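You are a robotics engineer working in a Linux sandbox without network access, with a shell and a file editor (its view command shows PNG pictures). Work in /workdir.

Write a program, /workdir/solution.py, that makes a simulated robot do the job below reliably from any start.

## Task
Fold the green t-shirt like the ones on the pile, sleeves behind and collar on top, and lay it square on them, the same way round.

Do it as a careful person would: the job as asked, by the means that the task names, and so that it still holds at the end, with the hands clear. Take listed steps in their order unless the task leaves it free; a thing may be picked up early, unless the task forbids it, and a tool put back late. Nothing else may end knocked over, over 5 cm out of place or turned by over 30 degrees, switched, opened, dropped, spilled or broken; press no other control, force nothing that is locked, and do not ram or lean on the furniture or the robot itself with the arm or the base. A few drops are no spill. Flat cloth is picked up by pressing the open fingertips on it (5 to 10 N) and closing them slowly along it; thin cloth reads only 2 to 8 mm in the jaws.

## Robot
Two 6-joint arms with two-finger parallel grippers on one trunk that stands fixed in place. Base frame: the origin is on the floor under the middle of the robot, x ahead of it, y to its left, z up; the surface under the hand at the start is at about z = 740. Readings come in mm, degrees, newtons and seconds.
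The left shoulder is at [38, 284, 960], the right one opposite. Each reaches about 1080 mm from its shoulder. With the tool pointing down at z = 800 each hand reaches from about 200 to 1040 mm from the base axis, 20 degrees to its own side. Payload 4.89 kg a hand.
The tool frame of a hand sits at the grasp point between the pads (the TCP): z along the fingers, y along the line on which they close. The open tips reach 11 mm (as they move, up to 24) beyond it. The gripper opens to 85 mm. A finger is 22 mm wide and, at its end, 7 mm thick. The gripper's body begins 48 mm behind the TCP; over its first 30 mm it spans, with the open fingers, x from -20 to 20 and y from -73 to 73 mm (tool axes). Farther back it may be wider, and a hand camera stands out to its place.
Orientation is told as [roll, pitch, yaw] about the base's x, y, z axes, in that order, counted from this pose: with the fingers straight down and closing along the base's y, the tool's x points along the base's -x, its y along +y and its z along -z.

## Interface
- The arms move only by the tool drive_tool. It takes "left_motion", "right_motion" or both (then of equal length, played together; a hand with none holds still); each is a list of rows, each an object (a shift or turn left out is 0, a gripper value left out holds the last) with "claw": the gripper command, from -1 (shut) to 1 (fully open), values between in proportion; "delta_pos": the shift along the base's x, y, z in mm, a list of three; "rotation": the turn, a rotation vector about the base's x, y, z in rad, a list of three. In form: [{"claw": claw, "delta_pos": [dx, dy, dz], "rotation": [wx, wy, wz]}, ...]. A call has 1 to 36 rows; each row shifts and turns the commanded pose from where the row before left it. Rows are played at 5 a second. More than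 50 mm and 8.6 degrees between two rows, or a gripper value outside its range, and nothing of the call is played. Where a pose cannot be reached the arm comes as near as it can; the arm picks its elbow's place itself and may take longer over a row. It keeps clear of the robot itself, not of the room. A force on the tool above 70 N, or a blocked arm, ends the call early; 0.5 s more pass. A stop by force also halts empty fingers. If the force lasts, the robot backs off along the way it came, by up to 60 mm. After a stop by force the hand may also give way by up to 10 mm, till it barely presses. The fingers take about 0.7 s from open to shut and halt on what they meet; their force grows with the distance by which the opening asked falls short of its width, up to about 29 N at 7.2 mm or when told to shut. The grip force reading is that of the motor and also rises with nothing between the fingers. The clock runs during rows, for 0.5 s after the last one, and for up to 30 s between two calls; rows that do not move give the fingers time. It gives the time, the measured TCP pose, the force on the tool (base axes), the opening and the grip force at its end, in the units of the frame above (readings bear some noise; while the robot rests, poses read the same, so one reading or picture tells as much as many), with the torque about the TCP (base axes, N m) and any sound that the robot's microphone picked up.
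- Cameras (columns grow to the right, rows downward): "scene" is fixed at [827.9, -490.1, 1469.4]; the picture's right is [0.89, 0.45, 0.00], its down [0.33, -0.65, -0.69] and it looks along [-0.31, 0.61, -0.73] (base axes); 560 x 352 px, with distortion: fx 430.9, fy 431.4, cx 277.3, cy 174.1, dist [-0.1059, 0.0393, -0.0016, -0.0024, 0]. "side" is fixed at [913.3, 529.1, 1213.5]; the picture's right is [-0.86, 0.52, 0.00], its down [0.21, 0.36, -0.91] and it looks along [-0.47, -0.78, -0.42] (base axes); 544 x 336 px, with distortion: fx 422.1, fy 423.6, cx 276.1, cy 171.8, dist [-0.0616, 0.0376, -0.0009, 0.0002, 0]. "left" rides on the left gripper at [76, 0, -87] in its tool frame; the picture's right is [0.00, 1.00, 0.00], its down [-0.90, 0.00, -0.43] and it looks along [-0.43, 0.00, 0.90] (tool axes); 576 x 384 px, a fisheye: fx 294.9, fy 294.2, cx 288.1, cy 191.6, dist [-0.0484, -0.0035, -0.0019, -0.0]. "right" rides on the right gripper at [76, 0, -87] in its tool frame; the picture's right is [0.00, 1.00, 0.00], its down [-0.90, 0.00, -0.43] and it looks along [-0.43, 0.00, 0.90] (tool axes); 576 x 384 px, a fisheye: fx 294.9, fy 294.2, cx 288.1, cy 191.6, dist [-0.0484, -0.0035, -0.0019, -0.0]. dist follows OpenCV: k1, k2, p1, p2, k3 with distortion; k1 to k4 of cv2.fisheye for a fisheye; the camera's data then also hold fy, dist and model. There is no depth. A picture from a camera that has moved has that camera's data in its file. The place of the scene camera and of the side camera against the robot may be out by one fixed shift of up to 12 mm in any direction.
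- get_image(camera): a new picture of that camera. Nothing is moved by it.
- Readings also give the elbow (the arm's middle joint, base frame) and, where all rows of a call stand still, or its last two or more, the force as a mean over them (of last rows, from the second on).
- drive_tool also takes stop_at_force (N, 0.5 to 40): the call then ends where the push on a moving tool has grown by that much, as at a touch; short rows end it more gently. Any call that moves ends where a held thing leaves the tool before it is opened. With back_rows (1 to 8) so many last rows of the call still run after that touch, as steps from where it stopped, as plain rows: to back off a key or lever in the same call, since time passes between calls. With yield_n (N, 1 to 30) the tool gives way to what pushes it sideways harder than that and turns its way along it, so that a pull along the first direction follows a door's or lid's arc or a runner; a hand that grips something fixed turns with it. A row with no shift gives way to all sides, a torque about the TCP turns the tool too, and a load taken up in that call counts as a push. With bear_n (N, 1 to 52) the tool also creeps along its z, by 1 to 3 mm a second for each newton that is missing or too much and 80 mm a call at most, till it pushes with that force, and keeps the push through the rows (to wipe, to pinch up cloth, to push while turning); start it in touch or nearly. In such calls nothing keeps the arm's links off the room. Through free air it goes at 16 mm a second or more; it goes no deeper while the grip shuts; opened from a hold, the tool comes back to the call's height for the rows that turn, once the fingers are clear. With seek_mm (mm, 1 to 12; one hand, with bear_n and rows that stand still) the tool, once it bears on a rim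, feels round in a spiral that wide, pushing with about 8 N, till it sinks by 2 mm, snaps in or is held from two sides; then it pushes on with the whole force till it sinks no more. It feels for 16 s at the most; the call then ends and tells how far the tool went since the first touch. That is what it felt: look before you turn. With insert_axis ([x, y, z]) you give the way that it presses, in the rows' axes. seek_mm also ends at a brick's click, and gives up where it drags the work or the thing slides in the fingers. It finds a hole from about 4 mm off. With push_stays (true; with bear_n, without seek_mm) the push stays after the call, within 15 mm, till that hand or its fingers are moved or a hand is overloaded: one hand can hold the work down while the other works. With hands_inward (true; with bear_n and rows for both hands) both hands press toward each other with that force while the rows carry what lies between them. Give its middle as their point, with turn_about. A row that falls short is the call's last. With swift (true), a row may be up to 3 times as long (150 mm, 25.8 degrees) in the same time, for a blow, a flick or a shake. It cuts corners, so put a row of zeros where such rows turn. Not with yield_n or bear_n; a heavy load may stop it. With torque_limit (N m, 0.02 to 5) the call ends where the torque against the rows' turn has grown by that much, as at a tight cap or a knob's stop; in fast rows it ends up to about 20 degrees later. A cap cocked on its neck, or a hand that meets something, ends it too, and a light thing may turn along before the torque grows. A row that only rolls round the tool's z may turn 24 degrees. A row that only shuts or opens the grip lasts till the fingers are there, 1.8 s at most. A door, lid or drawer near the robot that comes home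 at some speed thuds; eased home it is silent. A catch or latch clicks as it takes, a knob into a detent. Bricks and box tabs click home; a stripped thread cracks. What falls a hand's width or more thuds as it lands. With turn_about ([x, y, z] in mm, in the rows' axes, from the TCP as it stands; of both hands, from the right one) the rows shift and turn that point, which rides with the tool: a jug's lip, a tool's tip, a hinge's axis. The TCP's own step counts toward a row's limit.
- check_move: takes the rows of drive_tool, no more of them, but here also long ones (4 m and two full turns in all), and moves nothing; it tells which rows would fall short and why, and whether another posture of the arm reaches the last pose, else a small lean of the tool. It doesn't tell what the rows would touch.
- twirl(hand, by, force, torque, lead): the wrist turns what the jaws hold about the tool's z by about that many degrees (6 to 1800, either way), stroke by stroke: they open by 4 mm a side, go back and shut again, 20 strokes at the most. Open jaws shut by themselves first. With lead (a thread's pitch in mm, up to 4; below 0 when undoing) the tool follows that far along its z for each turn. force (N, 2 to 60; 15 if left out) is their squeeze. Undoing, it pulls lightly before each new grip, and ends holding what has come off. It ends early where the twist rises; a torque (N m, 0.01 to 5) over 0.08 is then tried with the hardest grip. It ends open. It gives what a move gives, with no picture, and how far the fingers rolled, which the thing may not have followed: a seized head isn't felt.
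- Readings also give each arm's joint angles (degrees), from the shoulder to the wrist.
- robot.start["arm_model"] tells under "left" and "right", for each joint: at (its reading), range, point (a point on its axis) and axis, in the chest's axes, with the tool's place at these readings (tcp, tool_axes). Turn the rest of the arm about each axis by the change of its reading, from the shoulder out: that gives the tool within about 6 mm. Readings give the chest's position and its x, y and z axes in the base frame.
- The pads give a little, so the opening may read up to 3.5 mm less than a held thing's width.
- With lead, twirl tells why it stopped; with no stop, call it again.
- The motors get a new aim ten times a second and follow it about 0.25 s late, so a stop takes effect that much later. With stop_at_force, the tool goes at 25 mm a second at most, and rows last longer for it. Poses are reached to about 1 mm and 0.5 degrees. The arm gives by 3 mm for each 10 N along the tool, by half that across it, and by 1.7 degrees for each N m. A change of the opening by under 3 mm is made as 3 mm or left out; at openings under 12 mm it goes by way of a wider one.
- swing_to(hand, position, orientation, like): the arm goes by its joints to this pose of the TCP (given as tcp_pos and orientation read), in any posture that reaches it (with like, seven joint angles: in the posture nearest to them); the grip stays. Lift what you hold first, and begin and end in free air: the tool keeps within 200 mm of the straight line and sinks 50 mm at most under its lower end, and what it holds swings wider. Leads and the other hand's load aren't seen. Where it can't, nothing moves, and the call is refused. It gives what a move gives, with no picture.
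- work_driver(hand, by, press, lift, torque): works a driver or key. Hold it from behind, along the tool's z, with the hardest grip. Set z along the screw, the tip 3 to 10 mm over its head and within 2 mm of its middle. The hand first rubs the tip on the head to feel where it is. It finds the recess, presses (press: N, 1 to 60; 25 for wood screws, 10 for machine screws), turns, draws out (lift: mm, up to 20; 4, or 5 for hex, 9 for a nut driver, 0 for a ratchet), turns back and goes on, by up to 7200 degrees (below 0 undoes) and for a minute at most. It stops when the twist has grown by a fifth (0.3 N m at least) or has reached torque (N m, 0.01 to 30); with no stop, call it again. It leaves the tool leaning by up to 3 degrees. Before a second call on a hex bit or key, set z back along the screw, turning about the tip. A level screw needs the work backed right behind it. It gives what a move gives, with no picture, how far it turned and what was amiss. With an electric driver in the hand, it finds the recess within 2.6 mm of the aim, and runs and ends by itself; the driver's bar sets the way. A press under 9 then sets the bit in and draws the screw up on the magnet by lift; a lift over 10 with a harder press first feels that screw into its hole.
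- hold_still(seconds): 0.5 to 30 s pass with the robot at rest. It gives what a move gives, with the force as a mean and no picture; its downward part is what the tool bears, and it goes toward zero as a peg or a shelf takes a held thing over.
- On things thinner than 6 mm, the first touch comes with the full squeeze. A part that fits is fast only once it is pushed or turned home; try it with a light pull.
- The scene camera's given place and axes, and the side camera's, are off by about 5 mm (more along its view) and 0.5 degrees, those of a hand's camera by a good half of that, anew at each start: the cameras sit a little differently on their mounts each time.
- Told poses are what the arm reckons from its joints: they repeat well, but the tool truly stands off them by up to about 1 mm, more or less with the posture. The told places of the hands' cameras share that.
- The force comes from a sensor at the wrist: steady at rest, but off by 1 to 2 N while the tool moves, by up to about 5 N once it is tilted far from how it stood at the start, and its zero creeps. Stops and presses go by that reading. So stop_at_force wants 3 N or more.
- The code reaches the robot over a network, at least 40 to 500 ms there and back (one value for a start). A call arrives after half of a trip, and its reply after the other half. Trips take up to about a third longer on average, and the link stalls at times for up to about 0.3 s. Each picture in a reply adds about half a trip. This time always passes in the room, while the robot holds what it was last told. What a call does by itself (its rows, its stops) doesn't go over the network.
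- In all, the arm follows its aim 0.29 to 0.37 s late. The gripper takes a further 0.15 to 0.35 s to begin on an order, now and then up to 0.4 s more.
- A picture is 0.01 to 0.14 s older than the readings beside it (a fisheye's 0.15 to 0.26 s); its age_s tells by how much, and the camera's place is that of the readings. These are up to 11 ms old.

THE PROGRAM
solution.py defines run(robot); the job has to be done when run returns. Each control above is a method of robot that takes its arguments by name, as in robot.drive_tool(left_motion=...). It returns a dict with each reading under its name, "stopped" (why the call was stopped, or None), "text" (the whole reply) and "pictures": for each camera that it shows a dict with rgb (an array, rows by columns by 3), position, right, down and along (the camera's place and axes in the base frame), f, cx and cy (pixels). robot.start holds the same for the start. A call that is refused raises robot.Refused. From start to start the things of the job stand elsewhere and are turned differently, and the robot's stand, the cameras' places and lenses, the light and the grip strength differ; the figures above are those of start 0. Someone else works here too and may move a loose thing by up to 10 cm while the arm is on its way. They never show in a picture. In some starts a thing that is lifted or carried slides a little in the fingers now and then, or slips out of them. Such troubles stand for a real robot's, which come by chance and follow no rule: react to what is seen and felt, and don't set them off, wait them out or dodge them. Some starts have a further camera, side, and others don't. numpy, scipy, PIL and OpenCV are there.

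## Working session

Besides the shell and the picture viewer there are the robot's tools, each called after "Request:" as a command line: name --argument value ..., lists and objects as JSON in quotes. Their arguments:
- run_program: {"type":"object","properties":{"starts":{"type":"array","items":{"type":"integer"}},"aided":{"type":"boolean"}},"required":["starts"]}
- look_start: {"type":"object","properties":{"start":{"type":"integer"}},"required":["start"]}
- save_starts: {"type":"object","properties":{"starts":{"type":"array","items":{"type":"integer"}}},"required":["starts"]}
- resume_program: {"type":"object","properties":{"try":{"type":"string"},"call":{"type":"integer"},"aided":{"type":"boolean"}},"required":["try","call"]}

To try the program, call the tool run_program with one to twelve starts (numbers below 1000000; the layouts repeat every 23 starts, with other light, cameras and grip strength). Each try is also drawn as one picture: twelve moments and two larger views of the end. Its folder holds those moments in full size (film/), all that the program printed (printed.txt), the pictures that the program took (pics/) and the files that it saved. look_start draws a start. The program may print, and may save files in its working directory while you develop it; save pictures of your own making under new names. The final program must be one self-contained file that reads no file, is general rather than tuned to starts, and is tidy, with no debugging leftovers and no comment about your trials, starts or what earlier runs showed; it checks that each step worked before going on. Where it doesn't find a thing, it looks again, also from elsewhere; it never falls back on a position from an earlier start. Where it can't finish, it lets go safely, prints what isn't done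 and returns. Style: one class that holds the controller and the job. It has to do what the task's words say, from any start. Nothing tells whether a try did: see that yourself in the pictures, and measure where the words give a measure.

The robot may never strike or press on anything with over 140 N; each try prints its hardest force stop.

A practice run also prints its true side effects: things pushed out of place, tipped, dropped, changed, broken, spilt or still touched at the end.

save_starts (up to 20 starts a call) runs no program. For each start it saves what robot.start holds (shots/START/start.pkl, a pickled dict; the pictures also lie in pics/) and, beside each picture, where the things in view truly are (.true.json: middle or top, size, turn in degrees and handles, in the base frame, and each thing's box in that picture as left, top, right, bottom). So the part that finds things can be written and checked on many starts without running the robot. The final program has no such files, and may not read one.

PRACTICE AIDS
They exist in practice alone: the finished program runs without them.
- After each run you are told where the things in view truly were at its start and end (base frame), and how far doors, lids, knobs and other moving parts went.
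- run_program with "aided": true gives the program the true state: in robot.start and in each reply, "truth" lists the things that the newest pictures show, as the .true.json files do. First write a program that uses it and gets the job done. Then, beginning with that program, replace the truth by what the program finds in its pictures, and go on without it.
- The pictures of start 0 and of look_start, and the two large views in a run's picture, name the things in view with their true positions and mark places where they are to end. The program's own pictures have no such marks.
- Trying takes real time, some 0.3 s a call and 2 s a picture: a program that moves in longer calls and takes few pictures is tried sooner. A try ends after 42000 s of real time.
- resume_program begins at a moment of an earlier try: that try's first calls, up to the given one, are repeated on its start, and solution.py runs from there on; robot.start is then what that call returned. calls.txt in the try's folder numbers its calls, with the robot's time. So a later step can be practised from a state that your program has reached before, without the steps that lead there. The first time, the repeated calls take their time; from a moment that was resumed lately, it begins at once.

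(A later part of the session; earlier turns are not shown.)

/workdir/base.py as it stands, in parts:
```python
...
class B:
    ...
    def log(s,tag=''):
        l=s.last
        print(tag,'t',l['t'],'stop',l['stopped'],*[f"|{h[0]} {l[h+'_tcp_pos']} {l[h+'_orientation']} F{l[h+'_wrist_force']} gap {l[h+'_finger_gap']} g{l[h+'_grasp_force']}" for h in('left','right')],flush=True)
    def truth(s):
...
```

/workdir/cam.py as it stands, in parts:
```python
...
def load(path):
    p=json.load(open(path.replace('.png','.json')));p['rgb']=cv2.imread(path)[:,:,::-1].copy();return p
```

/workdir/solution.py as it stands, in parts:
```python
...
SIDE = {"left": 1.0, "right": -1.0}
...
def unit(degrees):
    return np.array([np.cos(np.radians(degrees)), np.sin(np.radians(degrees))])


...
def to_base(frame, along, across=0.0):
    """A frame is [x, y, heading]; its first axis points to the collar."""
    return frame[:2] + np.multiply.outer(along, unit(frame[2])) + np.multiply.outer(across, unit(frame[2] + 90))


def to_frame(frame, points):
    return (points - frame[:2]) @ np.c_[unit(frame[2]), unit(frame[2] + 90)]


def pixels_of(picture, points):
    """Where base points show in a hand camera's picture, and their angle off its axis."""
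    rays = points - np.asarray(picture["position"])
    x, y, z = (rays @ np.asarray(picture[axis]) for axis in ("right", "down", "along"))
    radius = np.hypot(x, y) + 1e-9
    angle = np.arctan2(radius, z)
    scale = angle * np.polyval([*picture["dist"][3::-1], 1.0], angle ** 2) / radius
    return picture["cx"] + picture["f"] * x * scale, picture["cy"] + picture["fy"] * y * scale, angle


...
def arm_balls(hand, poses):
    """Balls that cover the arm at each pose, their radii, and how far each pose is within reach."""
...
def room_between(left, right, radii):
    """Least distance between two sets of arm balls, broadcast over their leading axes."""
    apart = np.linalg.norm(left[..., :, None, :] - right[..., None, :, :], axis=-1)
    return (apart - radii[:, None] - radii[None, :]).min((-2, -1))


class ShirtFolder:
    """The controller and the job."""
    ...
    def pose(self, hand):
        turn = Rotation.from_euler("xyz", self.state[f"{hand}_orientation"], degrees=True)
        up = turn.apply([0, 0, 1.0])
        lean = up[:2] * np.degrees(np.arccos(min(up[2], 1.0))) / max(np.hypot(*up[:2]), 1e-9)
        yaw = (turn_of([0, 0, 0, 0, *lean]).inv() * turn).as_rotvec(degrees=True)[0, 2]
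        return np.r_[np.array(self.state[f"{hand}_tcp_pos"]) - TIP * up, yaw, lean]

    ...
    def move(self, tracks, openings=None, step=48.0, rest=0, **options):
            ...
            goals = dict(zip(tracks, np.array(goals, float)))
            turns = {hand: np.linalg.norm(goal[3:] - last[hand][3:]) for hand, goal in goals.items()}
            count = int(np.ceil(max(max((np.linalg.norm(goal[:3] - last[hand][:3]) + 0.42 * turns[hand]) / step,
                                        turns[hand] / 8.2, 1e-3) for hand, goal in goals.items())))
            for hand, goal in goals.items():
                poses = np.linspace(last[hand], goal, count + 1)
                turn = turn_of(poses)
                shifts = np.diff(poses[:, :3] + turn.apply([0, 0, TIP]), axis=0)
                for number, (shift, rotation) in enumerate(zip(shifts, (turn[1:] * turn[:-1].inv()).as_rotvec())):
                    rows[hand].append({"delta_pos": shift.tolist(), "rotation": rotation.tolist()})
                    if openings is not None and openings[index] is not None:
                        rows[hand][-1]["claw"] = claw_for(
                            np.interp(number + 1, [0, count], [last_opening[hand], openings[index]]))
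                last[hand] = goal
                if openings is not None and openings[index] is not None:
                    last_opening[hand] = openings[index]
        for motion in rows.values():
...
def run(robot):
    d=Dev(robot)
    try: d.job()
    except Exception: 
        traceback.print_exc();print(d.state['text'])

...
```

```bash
            if "stop_at_force" in options:
                return False
            raise Setback(f"a move ended early ({self.state['stopped']})")
        if any(np.linalg.norm(self.pose(hand)[:3] - last[hand][:3]) > 20 for hand in tracks):
            raise Setback("a hand did not get where it was sent")
        return True

    def usable(self, hand, poses):
        """Arm balls at these poses, and which poses are in reach and clear of the wall and the table."""
        balls, radii, slack = arm_balls(hand, poses)
        wall = self.far - np.where(balls[:, :, 2] + radii > TABLE + 170, 75, 15)
        clear = (balls[:, :, 0] + radii < wall).all(1) & (balls[:, -1, 2] - radii[-1] > TABLE + 10)
        return balls, radii, clear & (slack > 0)

    def lean_for(self, aims, former=None, pinching=False):
        """Leans the hands as little off their aims as reach and each other demand. Gives cost and poses."""
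        found = {}
        for hand, aim in aims.items():
            if pinching:
                leans = np.outer([0, 10, -10, 20, -20, 30, -30], unit(aim[3]))
            else:
                leans = np.array([[0, 0]] + [size * unit(way) for size in (10, 20, 32, 45) for way in range(0, 360, 45)])
            poses = np.tile(np.array(aim, float), (len(leans), 1))
            poses[:, 4:] += leans
            balls, radii, good = self.usable(hand, poses)
            if not good.any():
                return np.inf, None
            cost = np.linalg.norm(leans, axis=1)
            if former is not None:
                cost = cost + 0.4 * np.linalg.norm(poses[:, 4:] - former[hand][4:], axis=1)
            found[hand] = poses[good], balls[good], cost[good]
        for hand in HANDS:
            if hand not in found:
                balls, radii, _ = arm_balls(hand, self.pose(hand))
                found[hand] = self.pose(hand)[None], balls, np.zeros(1)
        room = room_between(found["left"][1][:, None], found["right"][1][None], radii)
        cost = np.where(room > self.ROOM, found["left"][2][:, None] + found["right"][2][None], np.inf)
        best = np.unravel_index(np.argmin(cost), cost.shape)
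        return cost[best], {hand: found[hand][0][i] for hand, i in zip(HANDS, best) if hand in aims}

    def fit_tracks(self, tracks, former=None, pinching=0):
        """Leans for whole tracks, of which so many first poses are pinches. Gives the worst cost and the tracks."""
        worst, fitted = 0.0, {hand: [] for hand in tracks}
        for index, aims in enumerate(zip(*tracks.values())):
            cost, former = self.lean_for(dict(zip(tracks, aims)), former, index < pinching)
            if not np.isfinite(cost):
                return np.inf, None
            worst = max(worst, cost)
            for hand in tracks:
                fitted[hand].append(former[hand])
        return worst, fitted

    def carry(self, tracks, **options):
        """Moves hands that hold the cloth, leaning them as needed, and checks that they still hold it."""
        _, fitted = self.fit_tracks(tracks, {hand: self.pose(hand) for hand in tracks})
        if fitted is None:
            raise Setback("the way is out of reach")
        self.move(fitted, **options)
        if not all(self.holds(hand) for hand in tracks):
            raise Setback("the cloth slipped out")

    def parked(self, hand):
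        return np.array([430.0, 430.0 * SIDE[hand] - 150 * (hand == "left"), 1100.0, 0, 0, 0])

    def travel(self, goals, opening=None):
        """Takes empty hands to poses above the table by a way on which the arms do not meet."""
        here = {hand: self.pose(hand) for hand in HANDS}
        goals = {**here, **goals}
        raised = {hand: np.r_[pose[:2], max(pose[2], TABLE + 90), pose[3:]] for hand, pose in here.items()}
        aside = {hand: self.parked(hand) for hand in HANDS}
        routes = [[]]
        for one, other in (HANDS, HANDS[::-1]):
            routes.append([{one: goals[one], other: raised[other]}])
            routes.append([{one: aside[one], other: raised[other]}, {one: aside[one], other: goals[other]}])
        routes.append([aside])
        best = None
        for route in routes:
            stops = [raised, *route, goals]
            poses = {hand: np.vstack([np.linspace(a[hand], b[hand], 16) for a, b in zip(stops, stops[1:])])
                     for hand in HANDS}
            (left, radii, left_slack), (right, _, right_slack) = (arm_balls(hand, poses[hand]) for hand in HANDS)
            room = min(room_between(left, right, radii).min(), 30 + left_slack.min(), 30 + right_slack.min(), 18)
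            if best is None or room > best[0]:
                best = room, stops
        stops = [stop for stop in best[1] if any(np.abs(stop[hand] - here[hand]).max() > 1 for hand in HANDS)]
        if stops:
            self.move({hand: [stop[hand] for stop in stops] for hand in HANDS}, [opening] * len(stops), rest=1)

    # ---- Seeing

    def snap(self, hand):
        reply = self.robot.get_image(camera=hand)
        return {**reply["pictures"][hand], "opening": self.state[f"{hand}_finger_gap"]}

    def look(self, centre, height=430.0, apart=160.0):
        """Brings both cameras above a place and takes their pictures."""
        x = min(centre[0] - 0.12 * height, self.far - 170)
        for drawn_in in range(0, 400, 40):
            aims = {hand: [x - drawn_in * (hand == "left" and centre[1] < -200),
                           centre[1] + apart * SIDE[hand] - drawn_in * np.sign(centre[1]), TABLE + height, 0, 0, 0]
                    for hand in HANDS}
            cost, poses = self.lean_for(aims)
            if cost <= 32:
                break
        self.travel(poses, 85.2)
        self.pictures = [self.snap(hand) for hand in HANDS]

    def cloth(self, height=TABLE + 3, pictures=None):
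        """The shirt's blob in the top view, print included."""
        green, _ = blend(pictures or self.pictures, height, greenness)
        on_table = (GRID[..., 0] > self.near - 120) & (GRID[..., 0] < self.far)
        return ndimage.binary_fill_holes(largest((cv2.GaussianBlur(green, (0, 0), 0.7) > 0.5) & on_table))

    def print_area(self, pictures=None):
        """How much white print shows amid the green, in square mm."""
        pictures = pictures or self.pictures
        white, _ = blend(pictures, TABLE + 3, lambda c: (c[..., 2] > 0.8 * c[..., 0]) & (c[..., 0] > 0.9 * c[..., 1])
                         & (c[..., 1] > 90))
        return float(((white > 0.5) & (depth_of(self.cloth(pictures=pictures)) > 8)).sum() * CELL ** 2)

    def find_table(self):
        wood, seen = blend(self.pictures, TABLE, lambda c: np.maximum(
            (c[..., 0] - c[..., 2] > 0.14 * (c[..., 0] + c[..., 2])) & (c[..., 0] > 60), c[..., 1] > 240))
        top = largest(cv2.morphologyEx((wood > 0.5).astype(np.uint8), cv2.MORPH_OPEN, np.ones((9, 9))))
        if top.sum() * CELL ** 2 < 2e5:
            raise Setback("the table is not in view")
        columns = np.flatnonzero(top.sum(0) * CELL > 250)
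        self.near = float(np.percentile(GRID_X[top[:, columns].argmax(0)], 30))
        rows = np.flatnonzero((GRID_X > self.near + 20) & (GRID_X < self.near + 300))
        self.left_edge = float(np.median(GRID_Y[-1 - top[rows, ::-1].argmax(1)]))
        self.far = float(max(np.percentile(GRID_X[-1 - top[::-1, columns].argmax(0)], 90), self.near + 600))

    def box_of(self, mask):
        """Middle and heading of a blob's long axis, and its length and width."""
        centre, size, angle = cv2.minAreaRect(outline_of(mask).astype(np.float32))
        frame = np.array([*centre, angle + 90 * (size[1] > size[0])])
        for _ in range(2):
            line = to_frame(frame, outline_of(mask))
            edges = [line[(np.abs(line[:, 0]) < 0.33 * max(size)) & (line[:, 1] * side > 0)] for side in (1, -1)]
            slope, offset = np.mean([np.polyfit(*edge.T, 1) for edge in edges], axis=0)
            ends = line[:, 0].min(), line[:, 0].max()
            frame = np.r_[to_base(frame, np.mean(ends), offset), frame[2] + np.degrees(np.arctan(slope))]
        return frame, np.array([ends[1] - ends[0], np.median(edges[0][:, 1]) - np.median(edges[1][:, 1]) + CELL])

    def find_pile(self, pictures):
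        """Place, size and height of the pile's top shirt, from two pictures."""
        def top_shirt(views, height):
            return ndimage.binary_fill_holes(largest(blend(views, height, redness)[0] > 0.5))

        heights = np.array([TABLE + 20, TABLE + 60])
        masks = [[top_shirt([picture], height) for picture in pictures] for height in heights]
        if not all(2e4 < mask.sum() * CELL ** 2 < 8e4 for pair in masks for mask in pair):
            raise Setback("the pile is not in view")
        low, high = (GRID[a].mean(0) - GRID[b].mean(0) for a, b in masks)
        self.pile_top = float(np.interp(low @ (low - high) / ((low - high) @ (low - high)), [-1, 2], [TABLE - 20, TABLE + 100]))
        mask = top_shirt(pictures, self.pile_top - 4)
        self.pile, self.pile_size = self.box_of(mask)
        line = to_frame(self.pile, outline_of(mask))
        notch = [self.pile_size[0] / 2 - np.median(end * line[(np.abs(line[:, 1]) < 20) & (end * line[:, 0] > 0), 0])
                 for end in (1, -1)]
        self.pile[2] = wrap(self.pile[2] + 180 * (notch[1] > notch[0]))
        self.note(f"pile at {self.pile.round()}, {self.pile_size.round()} mm, top {self.pile_top:.0f}", mask=mask)

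    def look_at_pile(self, centre):
        pictures = []
        here = self.pose("right")[:2]
        ends = sorted((np.array([min(centre[0] - 40, self.far - 170), centre[1] + shift]) for shift in (90, -90)),
                      key=lambda end: np.linalg.norm(end - here))
        for end in ends:
            _, poses = self.lean_for({"right": [*end, TABLE + 290, 0, 0, 0], "left": self.parked("left") + [0, 200 * (centre[1] > -250), 0, 0, 0, 0]})
            if poses is None:
                raise Setback("the pile is out of reach")
            self.travel(poses, 85.2)
            pictures.append(self.snap("right"))
        return pictures

    def survey(self):
        """Finds the table's edges, the pile and the free place to work in."""
        middle = (self.pose("left")[1] + self.pose("right")[1]) / 2
        self.travel({hand: np.array([480, middle + 250 * SIDE[hand], TABLE + 400, 0, 10, 0]) for hand in HANDS}, 85.2)
        self.pictures = [self.snap(hand) for hand in HANDS]
        self.find_table()
        self.note(f"table from x {self.near:.0f} to {self.far:.0f}, up to y {self.left_edge:.0f}")
        pile = largest(blend(self.pictures, TABLE + 30, redness)[0] > 0.5)
        if pile.sum() * CELL ** 2 < 5e3:
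            raise Setback("the pile is not in view")
        self.find_pile(self.look_at_pile(GRID[pile].mean(0)))

    def work_y(self):
        """The y of the line along which the shirt is spread, between the pile and the table's end."""
        corners = to_base(self.pile, *(np.array([[1, 1, -1, -1], [1, -1, 1, -1]]) * self.pile_size[:, None] / 2))
        return float(min(max(corners[:, 1].max() + 275, 0), self.left_edge - 255))

    def fit_shirt(self, mask, headings=range(0, 360, 30)):
        """Frame (at the middle of the hem) and width of the flat shirt that fits a blob best, and the misfit."""
        half = np.vstack([np.linspace(a, b, 2 + int(30 * np.linalg.norm(b - a))) for a, b in zip(self.BODY, self.BODY[1:])])
        shape = np.vstack([half, half * [1, -1]])
        sleeved = (shape[:, 0] > 0.68) & (np.abs(shape[:, 1]) > 0.4)
        depth, centre = depth_of(mask), GRID[mask].mean(0)

        def misfit(guess):
            off = sample(depth, to_base(guess, *(shape * guess[3]).T))
            return np.where(sleeved, np.minimum(off + 10, 0), off)

        width = np.sqrt(mask.sum() * CELL ** 2 / 1.45)
        fits = [optimize.least_squares(misfit, [*(centre - 0.7 * width * unit(way)), way, width], loss="soft_l1",
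                                       f_scale=3.0, diff_step=None, max_nfev=30) for way in headings]
        best = min(fits, key=lambda fit: fit.cost)
        return np.r_[best.x[:2], wrap(best.x[2])], best.x[3], np.abs(best.fun)

    # ---- Gripping

    def plan_grips(self, grips, hands=HANDS):
        """Shares grips out among the hands. A grip is (closing heading, track of [x, y, z, lean_x, lean_y])
        and begins at the pinch. Gives each hand's poses, or None."""
        options = []
        for order in itertools.permutations(hands, len(grips)):
            choices = []
            for hand, (closing, track) in zip(order, grips):
                yaws = [(abs(off) * 0.6, yaw) for off in (0, -20, 20, -40, 40)
                        for yaw in wrap(closing + off - 90, 180) + np.array([-180, 0, 180]) if abs(yaw) < 135]
                tracks = [(cost + 0.02 * abs(yaw + 60 * SIDE[hand]), np.insert(np.array(track, float), 3, yaw, axis=1))
                          for cost, yaw in yaws]
                choices.append([(cost, hand, poses) for cost, poses in tracks])
            options += [(sum(cost for cost, _, _ in pick), {hand: poses for _, hand, poses in pick})
                        for pick in itertools.product(*choices)]
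        best = np.inf, None
        for cost, tracks in sorted(options, key=lambda option: option[0]):
            if cost >= best[0]:
                break
            extra, fitted = self.fit_tracks(tracks, pinching=1)
            if cost + extra < best[0]:
                best = cost + extra, fitted
        return best[1]

    def drift_at(self, hand, mask, place, height):
        """How far the cloth round a place lies off its blob, as a hovering hand's camera sees it."""
        green, seen = blend([self.snap(hand)], height, greenness)
        points = GRID[seen & (np.linalg.norm(GRID - place, axis=-1) < 55)]
        if len(points) < 300:
            return np.zeros(2)
        now, then = sample(green, points) > 0.5, cv2.GaussianBlur(mask.astype(np.float32), (0, 0), 0.8)
        shifts = np.array(list(itertools.product(np.arange(-14, 15, 2.0), repeat=2)))
        errors = np.array([np.abs(sample(then, points - shift) - now).mean() for shift in shifts])
        best = np.argmin(errors + 6e-4 * np.linalg.norm(shifts, axis=1))
        self.note(f"{hand} drift {shifts[best]} error {errors[best]:.2f}")
        if errors[best] > 0.2:
            raise Setback("the cloth is not where it was seen")
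        return shifts[best]

    def pinch(self, poses, mask, inward, opening=None):
        """Pinches the cloth at each hand's pose. The finger on the inward side keeps its place on the cloth."""
        opening = opening or self.OPENING
        self.travel({hand: pose + [0, 0, 85, 0, 0, 0] for hand, pose in poses.items()}, opening)
        drifts = {hand: self.drift_at(hand, mask, pose[:2], pose[2] + 3) for hand, pose in poses.items()}
        self.move({hand: [pose + [*drifts[hand], 6, 0, 0, 0]] for hand, pose in poses.items()}, step=30)
        rows = {}
        for hand, pose in poses.items():
            closing = unit(pose[3] + 90)
            slide = closing * (closing @ inward[hand]) * opening / 2 / 6
            rows[hand] = [{"delta_pos": [0, 0, -0.1]}] * 3 + [
                {"claw": claw_for(gap), "delta_pos": [*slide, 0.2]} for gap in np.linspace(opening, 0, 7)[1:]]
            rows[hand] += [{"delta_pos": [0, 0, 0.1]}] * 2
        self.drive(rows, bear_n=self.PRESS)
        self.note("pinched " + ", ".join(f"{self.state[hand + '_finger_gap']} mm at {self.pose(hand).round()}" for hand in poses))
        if not all(self.holds(hand) for hand in poses):
            raise Setback("a pinch came up empty")

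    def let_go(self, hands, sweep=None):
        """Opens a little and lifts the hands. With a sweep, the rear finger first strokes the cloth's end down."""
        poses = {hand: self.pose(hand) for hand in hands}
        self.drive({hand: [{"claw": claw_for(22)}] for hand in hands})
        shift = np.zeros(2) if sweep is None else sweep
        self.move({hand: [pose + [*shift, 0, 0, 0, 0], pose + [*shift, 30, 0, 0, 0], pose + [*shift, 90, 0, 0, 0]]
                   for hand, pose in poses.items()}, step=30)

    # ---- Unfolding

    def grab_middle(self, mask):
        """Takes the heap by its middle, lets it hang and draws it out on the table."""
        depth = depth_of(mask)
        middle = GRID[mask].mean(0)
        if sample(depth, middle) < 25:
            middle = place_of(np.unravel_index(np.argmax(depth), depth.shape))
        hand = "left" if self.work_y() > 200 and middle[1] > 100 else "right"
        other = "right" if hand == "left" else "left"
        start_yaw, end_yaw = self.heap_yaws()
        _, poses = self.lean_for({hand: [*middle, TABLE + 28, start_yaw, 0, 0], other: self.parked(other) + [0, 150 * (other == "left"), 0, 0, 0, 0]})
        if poses is None:
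            raise Setback("the shirt is out of reach")
        self.travel({hand: poses[hand] + [0, 0, 100, 0, 0, 0], other: poses[other]}, 51)
        self.move({hand: [poses[hand]]}, step=35)
        self.drive({hand: [{"claw": -1}]})
        self.note(f"grabbed {self.state[hand + '_finger_gap']}")
        x, y = max(self.near + 110, 380), self.work_y()
        self.carry({hand: [[*middle, TABLE + 200, start_yaw, 0, 0], [x, y, TABLE + 400, end_yaw, 0, 0]]}, rest=2)
        self.carry({hand: [[x + dx, y, TABLE + dz, end_yaw, 0, 0] for dx, dz in ((0, 290), (80, 170), (190, 80), (310, 30))]})
        self.let_go([hand])
        return np.array([x + 170, y])

    def heap_yaws(self):
        return 0.0, 0.0

    def tension(self):
        line = self.pose("left")[:3] - self.pose("right")[:3]
        pull = np.array(self.state["right_wrist_force"]) - np.array(self.state["left_wrist_force"])
        return float(pull @ line / np.linalg.norm(line) / 2)

    def spread(self, mask, corners):
        """Lifts the shirt by two corners, (place, inward direction), draws it taut and lays it face down."""
        line = corners[0][0] - corners[1][0]
        grips = [(heading(line) + 90, [[*place, TABLE, 0, 0], [*place, TABLE + 150, 0, 0]]) for place, _ in corners]
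        plan = self.plan_grips(grips)
        if plan is None:
            raise Setback("the corners are out of reach")
        self.pinch({hand: track[0] for hand, track in plan.items()}, mask, {hand: np.zeros(2) for hand in HANDS})
        y, x = self.work_y(), max(self.near + 25, min(400, self.far - 570))
        yaws = {hand: 90.0 * np.sign(plan[hand][0][3] + 1e-6) for hand in HANDS}

        def both(x, z, span):
            return {hand: [x, y + SIDE[hand] * span / 2, TABLE + z, yaws[hand], 0, 0] for hand in HANDS}

        def along(stops):
            return {hand: [stop[hand] for stop in stops] for hand in HANDS}

        span = max(np.linalg.norm(line), 190)
        self.carry(along([{hand: plan[hand][1] for hand in HANDS}, both(x + 80, 470, span)]), rest=2)
        slack = self.tension()
        while span < 520:
            span += 30 if span < 220 else 12
            self.carry(along([both(x + 80, 470, span)]), rest=2)
            self.note(f"span {span:.0f} tension {self.tension() - slack:.2f} slack {slack:.2f}")
            if self.tension() - slack > 1.2:
                break
        span -= 6
        curve = [(0, 440), (0, 405), (60, 320), (170, 190), (290, 80), (380, 30), (425, 12)]
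        self.carry(along([both(x + dx, z, span) for dx, z in curve]), step=42)
        shown = self.print_area([self.snap(hand) for hand in HANDS])
        self.note(f"print {shown:.0f}")
        centre = x + 215
        if shown > 500:
            x = min(x + 470, self.far - 190)
            self.carry(along([both(x - 60, 200, span), both(x - 30, 460, span)]
                             + [both(x - dx, z, span) for dx, z in curve]), step=42)
            centre = x - 215
        self.let_go(HANDS)
        return np.array([centre, y])

    # ---- Folding

    def turn_over(self, mask, places, way, line, lean, drop, sweep, opening=None):
        """Pinches places and lays them over a line (a point on it), in the direction of a unit vector."""
        opening = opening or self.OPENING
        grips = []
        for place in places:
            held = place + way * opening / 2
            arm = (line - held) @ way
            track = [[*place, TABLE, 0, 0]]
            for part, rise in ((0.25, 0.45), (0.8, 0.8), (1.3, 0.65), (1.75, 0.3)):
                track.append([*(held + way * arm * part), TABLE + max(rise * arm, 4) + drop * part / 2, *(way * lean * part / 2)])
            track.append([*(held + way * (2 * arm - self.BULGE)), TABLE + drop, *(way * lean)])
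            grips.append((heading(way), track))
        plan = self.plan_grips(grips)
        if plan is None and len(places) > 1:
            for place in places:
                self.turn_over(mask, [place], way, line, lean, drop, sweep, opening)
            return
        if plan is None:
            raise Setback("the fold is out of reach")
        self.pinch({hand: track[0] for hand, track in plan.items()}, mask, {hand: way for hand in plan}, opening)
        self.move({hand: track[1:] for hand, track in plan.items()}, step=32, rest=1)
        if not all(self.holds(hand) for hand in plan):
            raise Setback("the cloth slipped out")
        self.before_release(plan)
        self.let_go(list(plan), way * sweep)

    def before_release(self, plan):
        pass

    BULGE, INSET, LEAN, SWEEP, DROP, NARROW = 8.0, 14.0, 20.0, 40.0, 12.0, 0.0

    def inside(self, mask, place, depth):
        """The point nearest to a place that lies so deep in a blob."""
        points = GRID[depth_of(mask) >= depth]
        return points[np.argmin(np.linalg.norm(points - place, axis=1))]

    def fold_side(self, mask, frame, width, side):
        line = to_frame(frame, outline_of(mask))
        hem = line[(line[:, 0] > 20) & (line[:, 0] < 45) & (line[:, 1] * side > 0)]
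        sleeve = line[line[:, 0] > 0.75 * width]
        reach = (sleeve[:, 1] * side).max()
        outer = sleeve[sleeve[:, 1] * side > reach - 25].mean(0)
        places = [to_base(frame, 28.0, np.median(hem[:, 1]) - side * self.INSET),
                  self.inside(mask, to_base(frame, outer[0], outer[1] - side * 8), 16)]
        half = self.pile_size[1] / 2 - self.NARROW
        self.turn_over(mask, places, -side * unit(frame[2] + 90), to_base(frame, 0.0, side * half),
                       self.LEAN, self.DROP, self.SWEEP)

    def fold_half(self, mask, frame, collar_over=True):
        line = to_frame(frame, outline_of(mask))
        hem, top = np.median(line[(np.abs(line[:, 1]) < 60) & (line[:, 0] < 100), 0]), line[:, 0].max()
        crease = to_base(frame, (hem + top - 28) / 2)
        places = []
        for side in (1, -1):
            end = line[line[:, 0] > top - 110] if collar_over else line[line[:, 0] < hem + 60]
            across = side * (np.percentile(side * end[:, 1], 90) - 22)
            edge = end[np.abs(end[:, 1] - across) < 6, 0]
            places.append(to_base(frame, edge.max() - 24 if collar_over else edge.min() + 14, across))
        self.turn_over(mask, places, unit(frame[2]) * (-1 if collar_over else 1), crease, 25.0, 24.0, 25.0,
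                       40 if collar_over else None)

    def lay_on_pile(self, mask, frame, size, by_collar):
        """Carries the folded shirt by the middle of one end. Its frame is at its middle."""
        end = 1 if by_collar else -1
        inset = 34 if by_collar else 12
        opening = 44.0
        place = to_base(frame, end * (size[0] / 2 - inset))
        lead = end * unit(self.pile[2])
        turn = wrap(self.pile[2] - frame[2])
        target = to_base(self.pile, end * (self.pile_size[0] / 2 - inset - opening / 2 + 2))
        length = size[0] - inset - opening / 2
        top = self.pile_top
        curve = [(length + 25, length + 30), (length + 15, length - 10), (0.7 * length, 0.6 * length),
                 (0.35 * length, 0.3 * length), (15, 28), (0, 16)]
        best = np.inf, None
        self.travel({"left": self.parked("left") + [0, 200, 0, 0, 0, 0]})
        for yaw, extra in itertools.product(wrap(frame[2] + 90, 180) + np.array([-180, 0, 180]), (-360, 0, 360)):
            if abs(turn + extra) > 215 or abs(yaw) > 150 or abs(yaw + turn + extra) > 150:
                continue
            back = -end * unit(frame[2])
            track = [[*place, TABLE, yaw, 0, 0], [*(place + back * 50), TABLE + 100, yaw, 0, 0],
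                     [*(place + back * 140), top + length + 30, yaw, 0, 0]]
            track += [[*(target - lead * behind), top + above, yaw + turn + extra, 0, 0] for behind, above in curve]
            cost, fitted = self.fit_tracks({"right": track}, pinching=1)
            cost += 0.02 * abs(yaw - 90)
            if cost < best[0]:
                best = cost, fitted["right"]
        if best[1] is None:
            raise Setback("the pile is out of reach")
        self.pinch({"right": best[1][0]}, mask, {"right": -end * unit(frame[2])}, opening)
        self.move({"right": best[1][1:3]}, step=32, rest=1)
        self.before_release({})
        self.move({"right": best[1][3:4]}, step=40, rest=1)
        self.before_release({})
        self.move({"right": best[1][4:]}, step=28, rest=1)
        self.before_release({})
        self.let_go(["right"], lead * 20)
E
cat > dev.py <<'E'


import time, json, traceback
class Dev(ShirtFolder):
    def __init__(s, robot):
        super().__init__(robot); s.t0=time.time(); s.k=0; s.truth={t['name']:t for t in robot.start.get('truth',[])}
    def note(s,text,mask=None,**kw):
        print(f"[{s.state['t']:.0f}s w{time.time()-s.t0:.0f}] {text}",flush=True)
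    def snap(s,hand):
        r=s.robot.get_image(camera=hand)
        for t in r.get('truth',[]) or []: s.truth[t['name']]=t
        return {**r['pictures'][hand],'opening':s.state[f'{hand}_finger_gap']}
    def extra(s,*cams):
        for c in cams:
            if c in s.robot.start['pictures']: s.robot.get_image(camera=c)
    def before_release(s,plan):
        s.note('gaps %s %s'%(s.state['left_finger_gap'],s.state['right_finger_gap']))
        s.extra('scene','side',*plan)
    def dump(s,tag,mask,pts=(),h=TABLE+3,pictures=None):
        pictures=pictures or s.pictures
        views=[top_view(p,h) for p in pictures];w=sum(t for _,t in views)
        im=(sum(c*t[...,None] for c,t in views)/np.maximum(w,1e-12)[...,None]).astype('u1')
        s.k+=1;g=s.truth.get('green t-shirt',{})
        np.savez_compressed(f'v{s.k:02d}_{tag}.npz',im=im,mask=mask,pts=np.array(pts),truth=json.dumps(s.truth),table=[s.near,s.far,s.left_edge],pile=np.r_[s.pile,s.pile_size,s.pile_top])
        s.note(f"view {s.k} {tag} area {mask.sum()*4/1e3:.0f} T {g.get('own_corners')} neck {g.get('neck')} top {g.get('top_z')} open {g.get('lies_open')}")
    def heap_yaws(s): return s.yaws
    def job(s):
        s.survey()
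        s.note('true pile %s'%s.truth['folded red t-shirt'])
        key=tuple(int(round(v)) for v in s.truth['folded red t-shirt']['centre'][:2])
        v=min(VAR,key=lambda v:abs(v['pile'][0]-key[0])+abs(v['pile'][1]-key[1]));s.note(str(v));s.__dict__.update({k:x for k,x in v.items() if k!='pile'})
        c=GRID[s.cloth(TABLE+25)].mean(0)
        s.look(c,330);mask=s.cloth(TABLE+25);s.dump('heap',mask,h=TABLE+25)
        c=s.grab_middle(mask)
        for attempt in range(3):
            s.look(c,380);mask=s.cloth(TABLE+6);s.dump('drawn',mask)
            oc=np.array(s.truth['green t-shirt']['own_corners'])[:2,:2];d=sample(depth_of(mask),oc)
            s.note(f'hem depth {d} apart {np.linalg.norm(oc[0]-oc[1]):.0f}')
            P=[s.inside(mask,p,13) for p in oc]
            if d.max()<14 and np.linalg.norm(P[0]-P[1])>125: break
            i=int(np.argmin(d));out=oc[i]-oc[1-i];out/=np.linalg.norm(out);r=oc[i]-GRID[mask].mean(0);out=out+.5*r/np.linalg.norm(r);out/=np.linalg.norm(out)
            e=P[i]+out*150;e[0]=max(e[0],s.near+30)
            s.travel({h:s.parked(h) for h in HANDS})
            plan=s.plan_grips([(heading(out),[[*P[i],TABLE,0,0],[*(P[i]+out*30),TABLE+60,0,0],[*e,TABLE+15,0,0]])])
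            s.pinch({h:t[0] for h,t in plan.items()},mask,{h:np.zeros(2) for h in plan});s.move({h:t[1:] for h,t in plan.items()});s.let_go(list(plan))
        else: return
        c=s.spread(mask,[(p,None) for p in P])
        s.look(c);mask=s.cloth();frame,width,mis=s.fit_shirt(mask);s.dump('flat',mask,[frame[:2],to_base(frame,1.305*width)])
        s.note(f'fit {frame.round()} width {width:.0f} misfit {mis.mean():.1f} {mis.max():.1f} print {s.print_area():.0f}')
        if mis.mean()>9: return
        for side in (1,-1):
            s.fold_side(mask,frame,width,side)
            s.look(to_base(frame,210.),400);mask=s.cloth(TABLE+6);s.dump('side',mask,[to_base(frame,a,b) for a in(0.,400.) for b in(-94.,94.)])
        s.fold_half(mask,frame,s.F2)
        c=to_base(frame,100. if s.F2 else 310.)
        s.look(c,300,140);mask=s.cloth(TABLE+10);s.dump('packet',mask)
        line=to_frame(frame,outline_of(mask));lo,hi=np.percentile(line,[.5,99.5],axis=0)
        pf=np.r_[to_base(frame,*((lo+hi)/2)),frame[2]+180*s.F2];s.note(f'packet {pf.round()} {(hi-lo).round()}')
        if not s.F2:
            pass
        s.lay_on_pile2(mask,pf,hi-lo)
        pics=s.look_at_pile(s.pile[:2]);mask=s.cloth(s.pile_top+8,pics);s.dump('done',mask,[to_base(s.pile,a*114.,b*94.) for a in(-1,1) for b in(-1,1)],s.pile_top+8,pics)
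        s.extra('scene','side')
    def lay_on_pile2(s,mask,pf,size):
        if s.F2: return s.lay_on_pile(mask,pf,size,s.by_collar)
        s.flip=True
        return s.lay_on_pile(mask,pf,size,True)
    flip=False
def run(robot):
    d=Dev(robot)
    try: d.job()
    except Exception: 
        traceback.print_exc();print(d.state['text'])
E
python3 - <<'E'
import json,re
st=json.load(open('/workdir/tmp/stands.json'))
starts=[0,1,4,9,10,11,13,14,16,17,19,21]
V=[]
for i,s in enumerate(starts):
    V.append(dict(pile=st[str(s)]['pile'],yaws=[(0,0),(0,90),(0,-90),(-80,100)][i%4],
      F2=i%3!=2,by_collar=i%3==1,
      LEAN=[20,45,0,45,20,35][i%6],SWEEP=[40,20,45,40,0,30][i%6],NARROW=[0,0,8,8][(i//3)%4],OPENING=[34,26][(i//2)%2],INSET=[14,10,18][(i//4)%3],DROP=[12,18,10,18,12,15][i%6]))
open('/workdir/var.py','w').write('\nVAR='+repr(V)+'\n')
p='/workdir/core.py';t=open(p).read()
t=t.replace("        turn = wrap(self.pile[2] - frame[2])\n","        turn = wrap(self.pile[2] - frame[2] + 180 * self.flip)\n")
open(p,'w').write(t)
E
cat core.py dev.py var.py > solution.py; python3 -m py_compile solution.py; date
```

```text
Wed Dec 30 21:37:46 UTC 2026
```

```bash
cd /workdir
cat > mock.py <<'E'
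import sys,json,pickle,os,time,importlib.util,numpy as np,cv2
from scipy.spatial.transform import Rotation as Rot
spec=importlib.util.spec_from_file_location('sol','/workdir/solution.py');S=importlib.util.module_from_spec(spec);spec.loader.exec_module(S)
ST=json.load(open('/workdir/tmp/stands.json'))
HALF=np.array([(0,0),(0,154),(240,154),(228,200),(320,245),(375,135),(420,54),(403,28),(402,0)],float)
def full(h): return np.vstack([h,(h*[1,-1])[::-1]])
class Refused(Exception): pass
class Mock:
    Refused=Refused
    def __init__(s,n,flip=False):
        s.S=ST[str(n)];s.start=pickle.load(open(f'/workdir/shots/{n}/start.pkl','rb'));s.st={k:v for k,v in s.start.items() if k!='pictures'}
        s.p={h:np.array(s.st[h+'_tcp_pos']) for h in S.HANDS};s.R={h:Rot.identity() for h in S.HANDS};s.gap={h:85.2 for h in S.HANDS}
        s.t=0;s.stage=0;s.c=np.array(s.S['heap']);a=np.linspace(0,6.28,20);s.poly=s.c+np.c_[np.cos(a),np.sin(a)]*105;s.hem=[s.c,s.c]
        s.start['truth']=s.truth();s.flip=flip;s.minroom=999;s.minslack=999;s.calls=0
        cam=s.start['pictures']['left'];r,c=np.indices((384,576));u=(c-cam['cx'])/cam['f'];v=(r-cam['cy'])/cam['fy'];d=np.hypot(u,v)+1e-9;t=d.copy()
        for _ in range(8): t=d/np.polyval([*cam['dist'][3::-1],1],t*t)
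        t=np.minimum(t,1.5);s.rays=np.dstack([u/d*np.sin(t),v/d*np.sin(t),np.cos(t)]);s.cam=cam;s.white=False;s.cz=742
    def truth(s):
        return [dict(name='folded red t-shirt',centre=[*s.S['pile'],771]),dict(name='green t-shirt',own_corners=[[*s.hem[0],741],[*s.hem[1],741],[0,0,0],[0,0,0]])]
    def reply(s):
        o=dict(t=s.t,stopped=None,text='',pictures={},truth=s.truth())
        d=np.linalg.norm(s.p['left']-s.p['right']);T=max(0,d-272)*.2*(s.gap['left']<5 and s.gap['right']<5 and s.stage==1)
        for h in S.HANDS:
            o[h+'_tcp_pos']=s.p[h].round(1).tolist();o[h+'_orientation']=s.R[h].as_euler('xyz',degrees=True).round(1).tolist();o[h+'_finger_gap']=s.gap[h]
            o[h+'_wrist_force']=[0,-S.SIDE[h]*T,0];o[h+'_grasp_force']=0
        return o
    def pose(s,h):
        f=S.ShirtFolder.__new__(S.ShirtFolder);f.state=s.reply();return S.ShirtFolder.pose(f,h)
    def drive_tool(s,left_motion=None,right_motion=None,**kw):
        M={h:m for h,m in(('left',left_motion),('right',right_motion)) if m};n={len(m) for m in M.values()};assert len(n)==1;n=n.pop();assert 1<=n<=36
        json.dumps([M,kw]);s.calls+=1;rel=[]
        for i in range(n):
            for h,m in M.items():
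                dp=np.array(m[i].get('delta_pos',[0,0,0]),float);dr=np.array(m[i].get('rotation',[0,0,0]),float)
                assert np.linalg.norm(dp)<=50 and np.degrees(np.linalg.norm(dr))<=8.6,(dp,dr)
                s.p[h]=s.p[h]+dp;s.R[h]=Rot.from_rotvec(dr)*s.R[h]
                if 'claw' in m[i]:
                    g=(m[i]['claw']+1)*42.6;assert -1<=m[i]['claw']<=1
                    if s.gap[h]<5 and g>10 and 'bear_n' not in kw: rel.append(h)
                    s.gap[h]=max(g,3)
            (a,r,sa),(b,_,sb)=[S.arm_balls(h,s.pose(h)) for h in S.HANDS];room=S.room_between(a,b,r)[0]
            if room<5 and room<s.minroom-3: print('   !! room',round(room),s.pose('left').round(),s.pose('right').round())
            if min(sa,sb)<-14 and min(sa,sb)<s.minslack-5: print('   !! slack',sa,sb,s.pose('left').round(),s.pose('right').round())
            s.minroom=min(s.minroom,room);s.minslack=min(s.minslack,sa[0],sb[0])
        s.t+=n*.2+.8
        if s.stage==1 and len(M)==2 and s.gap['left']<5 and s.gap['right']<5 and s.p['left'][2]<800 and 'bear_n' not in kw and not rel:
            m=(s.pose('left')+s.pose('right'))[:2]/2;s.lays=getattr(s,'lays',0)+1;th=0 if s.lays>1 else 180
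            s.f=np.r_[m-15*S.unit(th),th];s.poly=S.to_base(s.f,*full(HALF).T);s.white=s.flip and s.lays==1
        if rel: s.released(rel)
        return s.reply()
    def released(s,hs):
        p=s.pose(hs[0])[:2]
        if s.stage==0:
            s.poly=p+np.array([(20,30),(-150,110),(-290,85),(-270,0),(-290,-85),(-150,-110),(20,-30)]);s.hem=[p+(-290,85),p+(-290,-85)];s.stage=1
        elif s.stage==1: s.stage=2
        elif s.stage in(2,3):
            s.part=getattr(s,'part',0)+len(hs)
            if s.part>=2:
                s.part=0;q=S.to_frame(s.f,s.poly);k=np.sign(S.to_frame(s.f,p)[1]) if len(hs)==2 and 0 else (1 if s.stage==2 else -1)
                q[:,1]=k*np.minimum(k*q[:,1],94);s.poly=S.to_base(s.f,*q.T);s.stage+=1
        elif s.stage==4:
            s.part+=len(hs)
            if s.part<2: return
            q=S.to_frame(s.f,s.poly)
            if S.to_frame(s.f,p)[0]<200: q=q[q[:,0]>100];q=np.vstack([[(200,94)],q,[(200,-94)]]);q[:,0]=396-q[:,0]
            else: q[:,0]=np.maximum(q[:,0],196)
            s.poly=S.to_base(s.f,*q.T);s.stage=5
        elif s.stage==5:
            s.poly=S.to_base(np.r_[s.S['pile'],s.S['yaw']],*full(np.array([(-113,0),(-113,93),(90,93),(114,54),(97,28),(96,0.)])).T);s.cz=790;s.stage=6
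    def get_image(s,camera):
        s.t+=.4;o=s.reply()
        if camera not in S.HANDS: return o
        A=s.R[camera].as_matrix()@np.diag([-1,1,-1]);pos=s.p[camera]+A@[76,0,-87];ax=[A@v for v in([0,1,0],[-.9026,0,-.4305],[-.4305,0,.9026])]
        d=s.rays@np.array(ax);im=np.full((384,576,3),60,'u1')
        def paint(poly,z,col):
            k=np.where(d[...,2]<-.01,(z-pos[2])/np.minimum(d[...,2],-.01),1e5);P=pos[:2]+d[...,:2]*k[...,None]
            m=np.zeros((1400,2400),'u1');cv2.fillPoly(m,[np.round(np.c_[poly[:,1]+1200,poly[:,0]]).astype('i4')],255)
            im[cv2.remap(m,(P[...,1]+1200).astype('f4'),P[...,0].astype('f4'),cv2.INTER_LINEAR)>127]=col
        n,l=s.S['near'],s.S['left'];paint(np.array([(n,l),(n+700,l),(n+700,-1190),(n,-1190)]),740,(220,170,110))
        paint(S.to_base(np.r_[s.S['pile'],s.S['yaw']],*full(np.array([(-114,0),(-114,94),(90,94),(114,54),(97,28),(96,0.)])).T),778,(190,70,65))
        paint(s.poly,s.cz,(70,150,90))
        if s.white: paint(S.to_base(s.f,*full(np.array([(210,0),(210,25),(260,25),(260,0.)])).T),742,(240,240,240))
        o['pictures']={camera:{**s.cam,'rgb':im,'position':pos,'right':ax[0],'down':ax[1],'along':ax[2]}};return o
if __name__=='__main__':
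    os.makedirs('/workdir/tmp/mock',exist_ok=True);os.chdir('/workdir/tmp/mock')
    for a in sys.argv[1:]:
        print('=====',a);m=Mock(int(a.rstrip('f')),a.endswith('f'));t=time.time();S.run(m);print('RESULT',a,'stage',m.stage,'t',round(m.t),'calls',m.calls,'room',round(m.minroom),'slack',round(m.minslack),'cpu',round(time.time()-t))
E
timeout 500 python3 mock.py 0 2>&1 | cut -c1-220
```

```text
===== 0
[2s w0] table from x 452 to 1052, up to y 388
[7s w1] pile at [ 621. -420.    7.], [230. 189.] mm, top 778
[7s w1] true pile {'name': 'folded red t-shirt', 'centre': [620.0, -420.0, 771]}
[7s w1] {'pile': [620.0, -420.0], 'yaws': (0, 0), 'F2': True, 'by_collar': False, 'LEAN': 20, 'SWEEP': 40, 'NARROW': 0, 'OPENING': 34, 'INSET': 14, 'DROP': 12}
[10s w2] view 1 heap area 33 T [[np.float64(764.0), np.float64(-17.0), 741], [np.float64(764.0), np.float64(-17.0), 741], [0, 0, 0], [0, 0, 0]] neck None top None open None
[16s w2] grabbed 3
[28s w3] view 2 drawn area 50 T [[np.float64(582.0643263529063), np.float64(85.05418750473338), 741], [np.float64(582.0643263529063), np.float64(-84.94581249526662), 741], [0, 0, 0], [0, 0, 0]] neck None top None open No
[28s w3] hem depth [-0.00768097  0.09865217] apart 170
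[32s w3] left drift [0. 0.] error 0.02
[32s w3] right drift [0. 0.] error 0.02
[37s w3] pinched 3 mm at [598.  74. 747. -90.   0.   0.], 3 mm at [598. -76. 747.  90.   0.   0.]
[41s w3] span 220 tension 0.00 slack 0.00
[43s w4] span 232 tension 0.00 slack 0.00
[44s w4] span 244 tension 0.00 slack 0.00
[46s w4] span 256 tension 0.00 slack 0.00
[47s w4] span 268 tension 0.00 slack 0.00
[48s w4] span 280 tension 1.60 slack 0.00
[53s w4] print 0
[60s w5] view 3 flat area 139 T [[np.float64(582.0643263529063), np.float64(85.05418750473338), 741], [np.float64(582.0643263529063), np.float64(-84.94581249526662), 741], [0, 0, 0], [0, 0, 0]] neck None top None open No
[60s w5] fit [917.  -0. 180.] width 309 misfit 0.4 2.1 print 0
[64s w6] right drift [0. 0.] error 0.02
[64s w6] left drift [0. 0.] error 0.02
[69s w6] pinched 3 mm at [ 889. -123.  747.    0.    0.    0.], 3 mm at [ 614. -201.  747.    0.  -10.    0.]
[72s w6] gaps 3 3
[80s w7] view 4 side area 107 T [[np.float64(582.0643263529063), np.float64(85.05418750473338), 741], [np.float64(582.0643263529063), np.float64(-84.94581249526662), 741], [0, 0, 0], [0, 0, 0]] neck None top None open No
[84s w7] left drift [2. 0.] error 0.02
[84s w8] right drift [0. 0.] error 0.02
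[89s w8] pinched 3 mm at [891. 123. 747.   0.   0.   0.], 3 mm at [614. 201. 747.   0. -10.   0.]
[92s w8] gaps 3 3
[99s w8] view 5 side area 76 T [[np.float64(582.0643263529063), np.float64(85.05418750473338), 741], [np.float64(582.0643263529063), np.float64(-84.94581249526662), 741], [0, 0, 0], [0, 0, 0]] neck None top None open Non
[103s w13] right drift [0. 0.] error 0.02
[103s w13] left drift [0. 0.] error 0.02
[108s w13] pinched 3 mm at [556. -72. 747.  90.   0.   0.], 3 mm at [557.  72. 747. -90.   0.   0.]
[113s w13] gaps 3 3
[120s w14] view 6 packet area 38 T [[np.float64(582.0643263529063), np.float64(85.05418750473338), 741], [np.float64(582.0643263529063), np.float64(-84.94581249526662), 741], [0, 0, 0], [0, 0, 0]] neck None top None open
[120s w14] packet [827.  -0. 360.] [214. 188.]
[127s w15] right drift [0. 0.] error 0.02
[132s w15] pinched 3 mm at [754.  -0. 747.  90.   0.   0.]
[135s w15] gaps 44.0 3
[139s w15] gaps 44.0 3
[143s w15] gaps 44.0 3
[152s w15] view 7 done area 41 T [[np.float64(582.0643263529063), np.float64(85.05418750473338), 741], [np.float64(582.0643263529063), np.float64(-84.94581249526662), 741], [0, 0, 0], [0, 0, 0]] neck None top None open N
RESULT 0 stage 6 t 154 calls 58 room 20 slack -12 cpu 15
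```

```bash
cd /workdir; ls; wc -l core.py dev.py var.py mock.py
```

```text
__pycache__
base.py
cam.py
core.py
dev.py
e1.py
e2.py
kin.py
mock.py
mont.py
pics
runs
shots
solution.py
start0
tmp
var.py
  697 core.py
   73 dev.py
    2 var.py
   87 mock.py
  859 total
```

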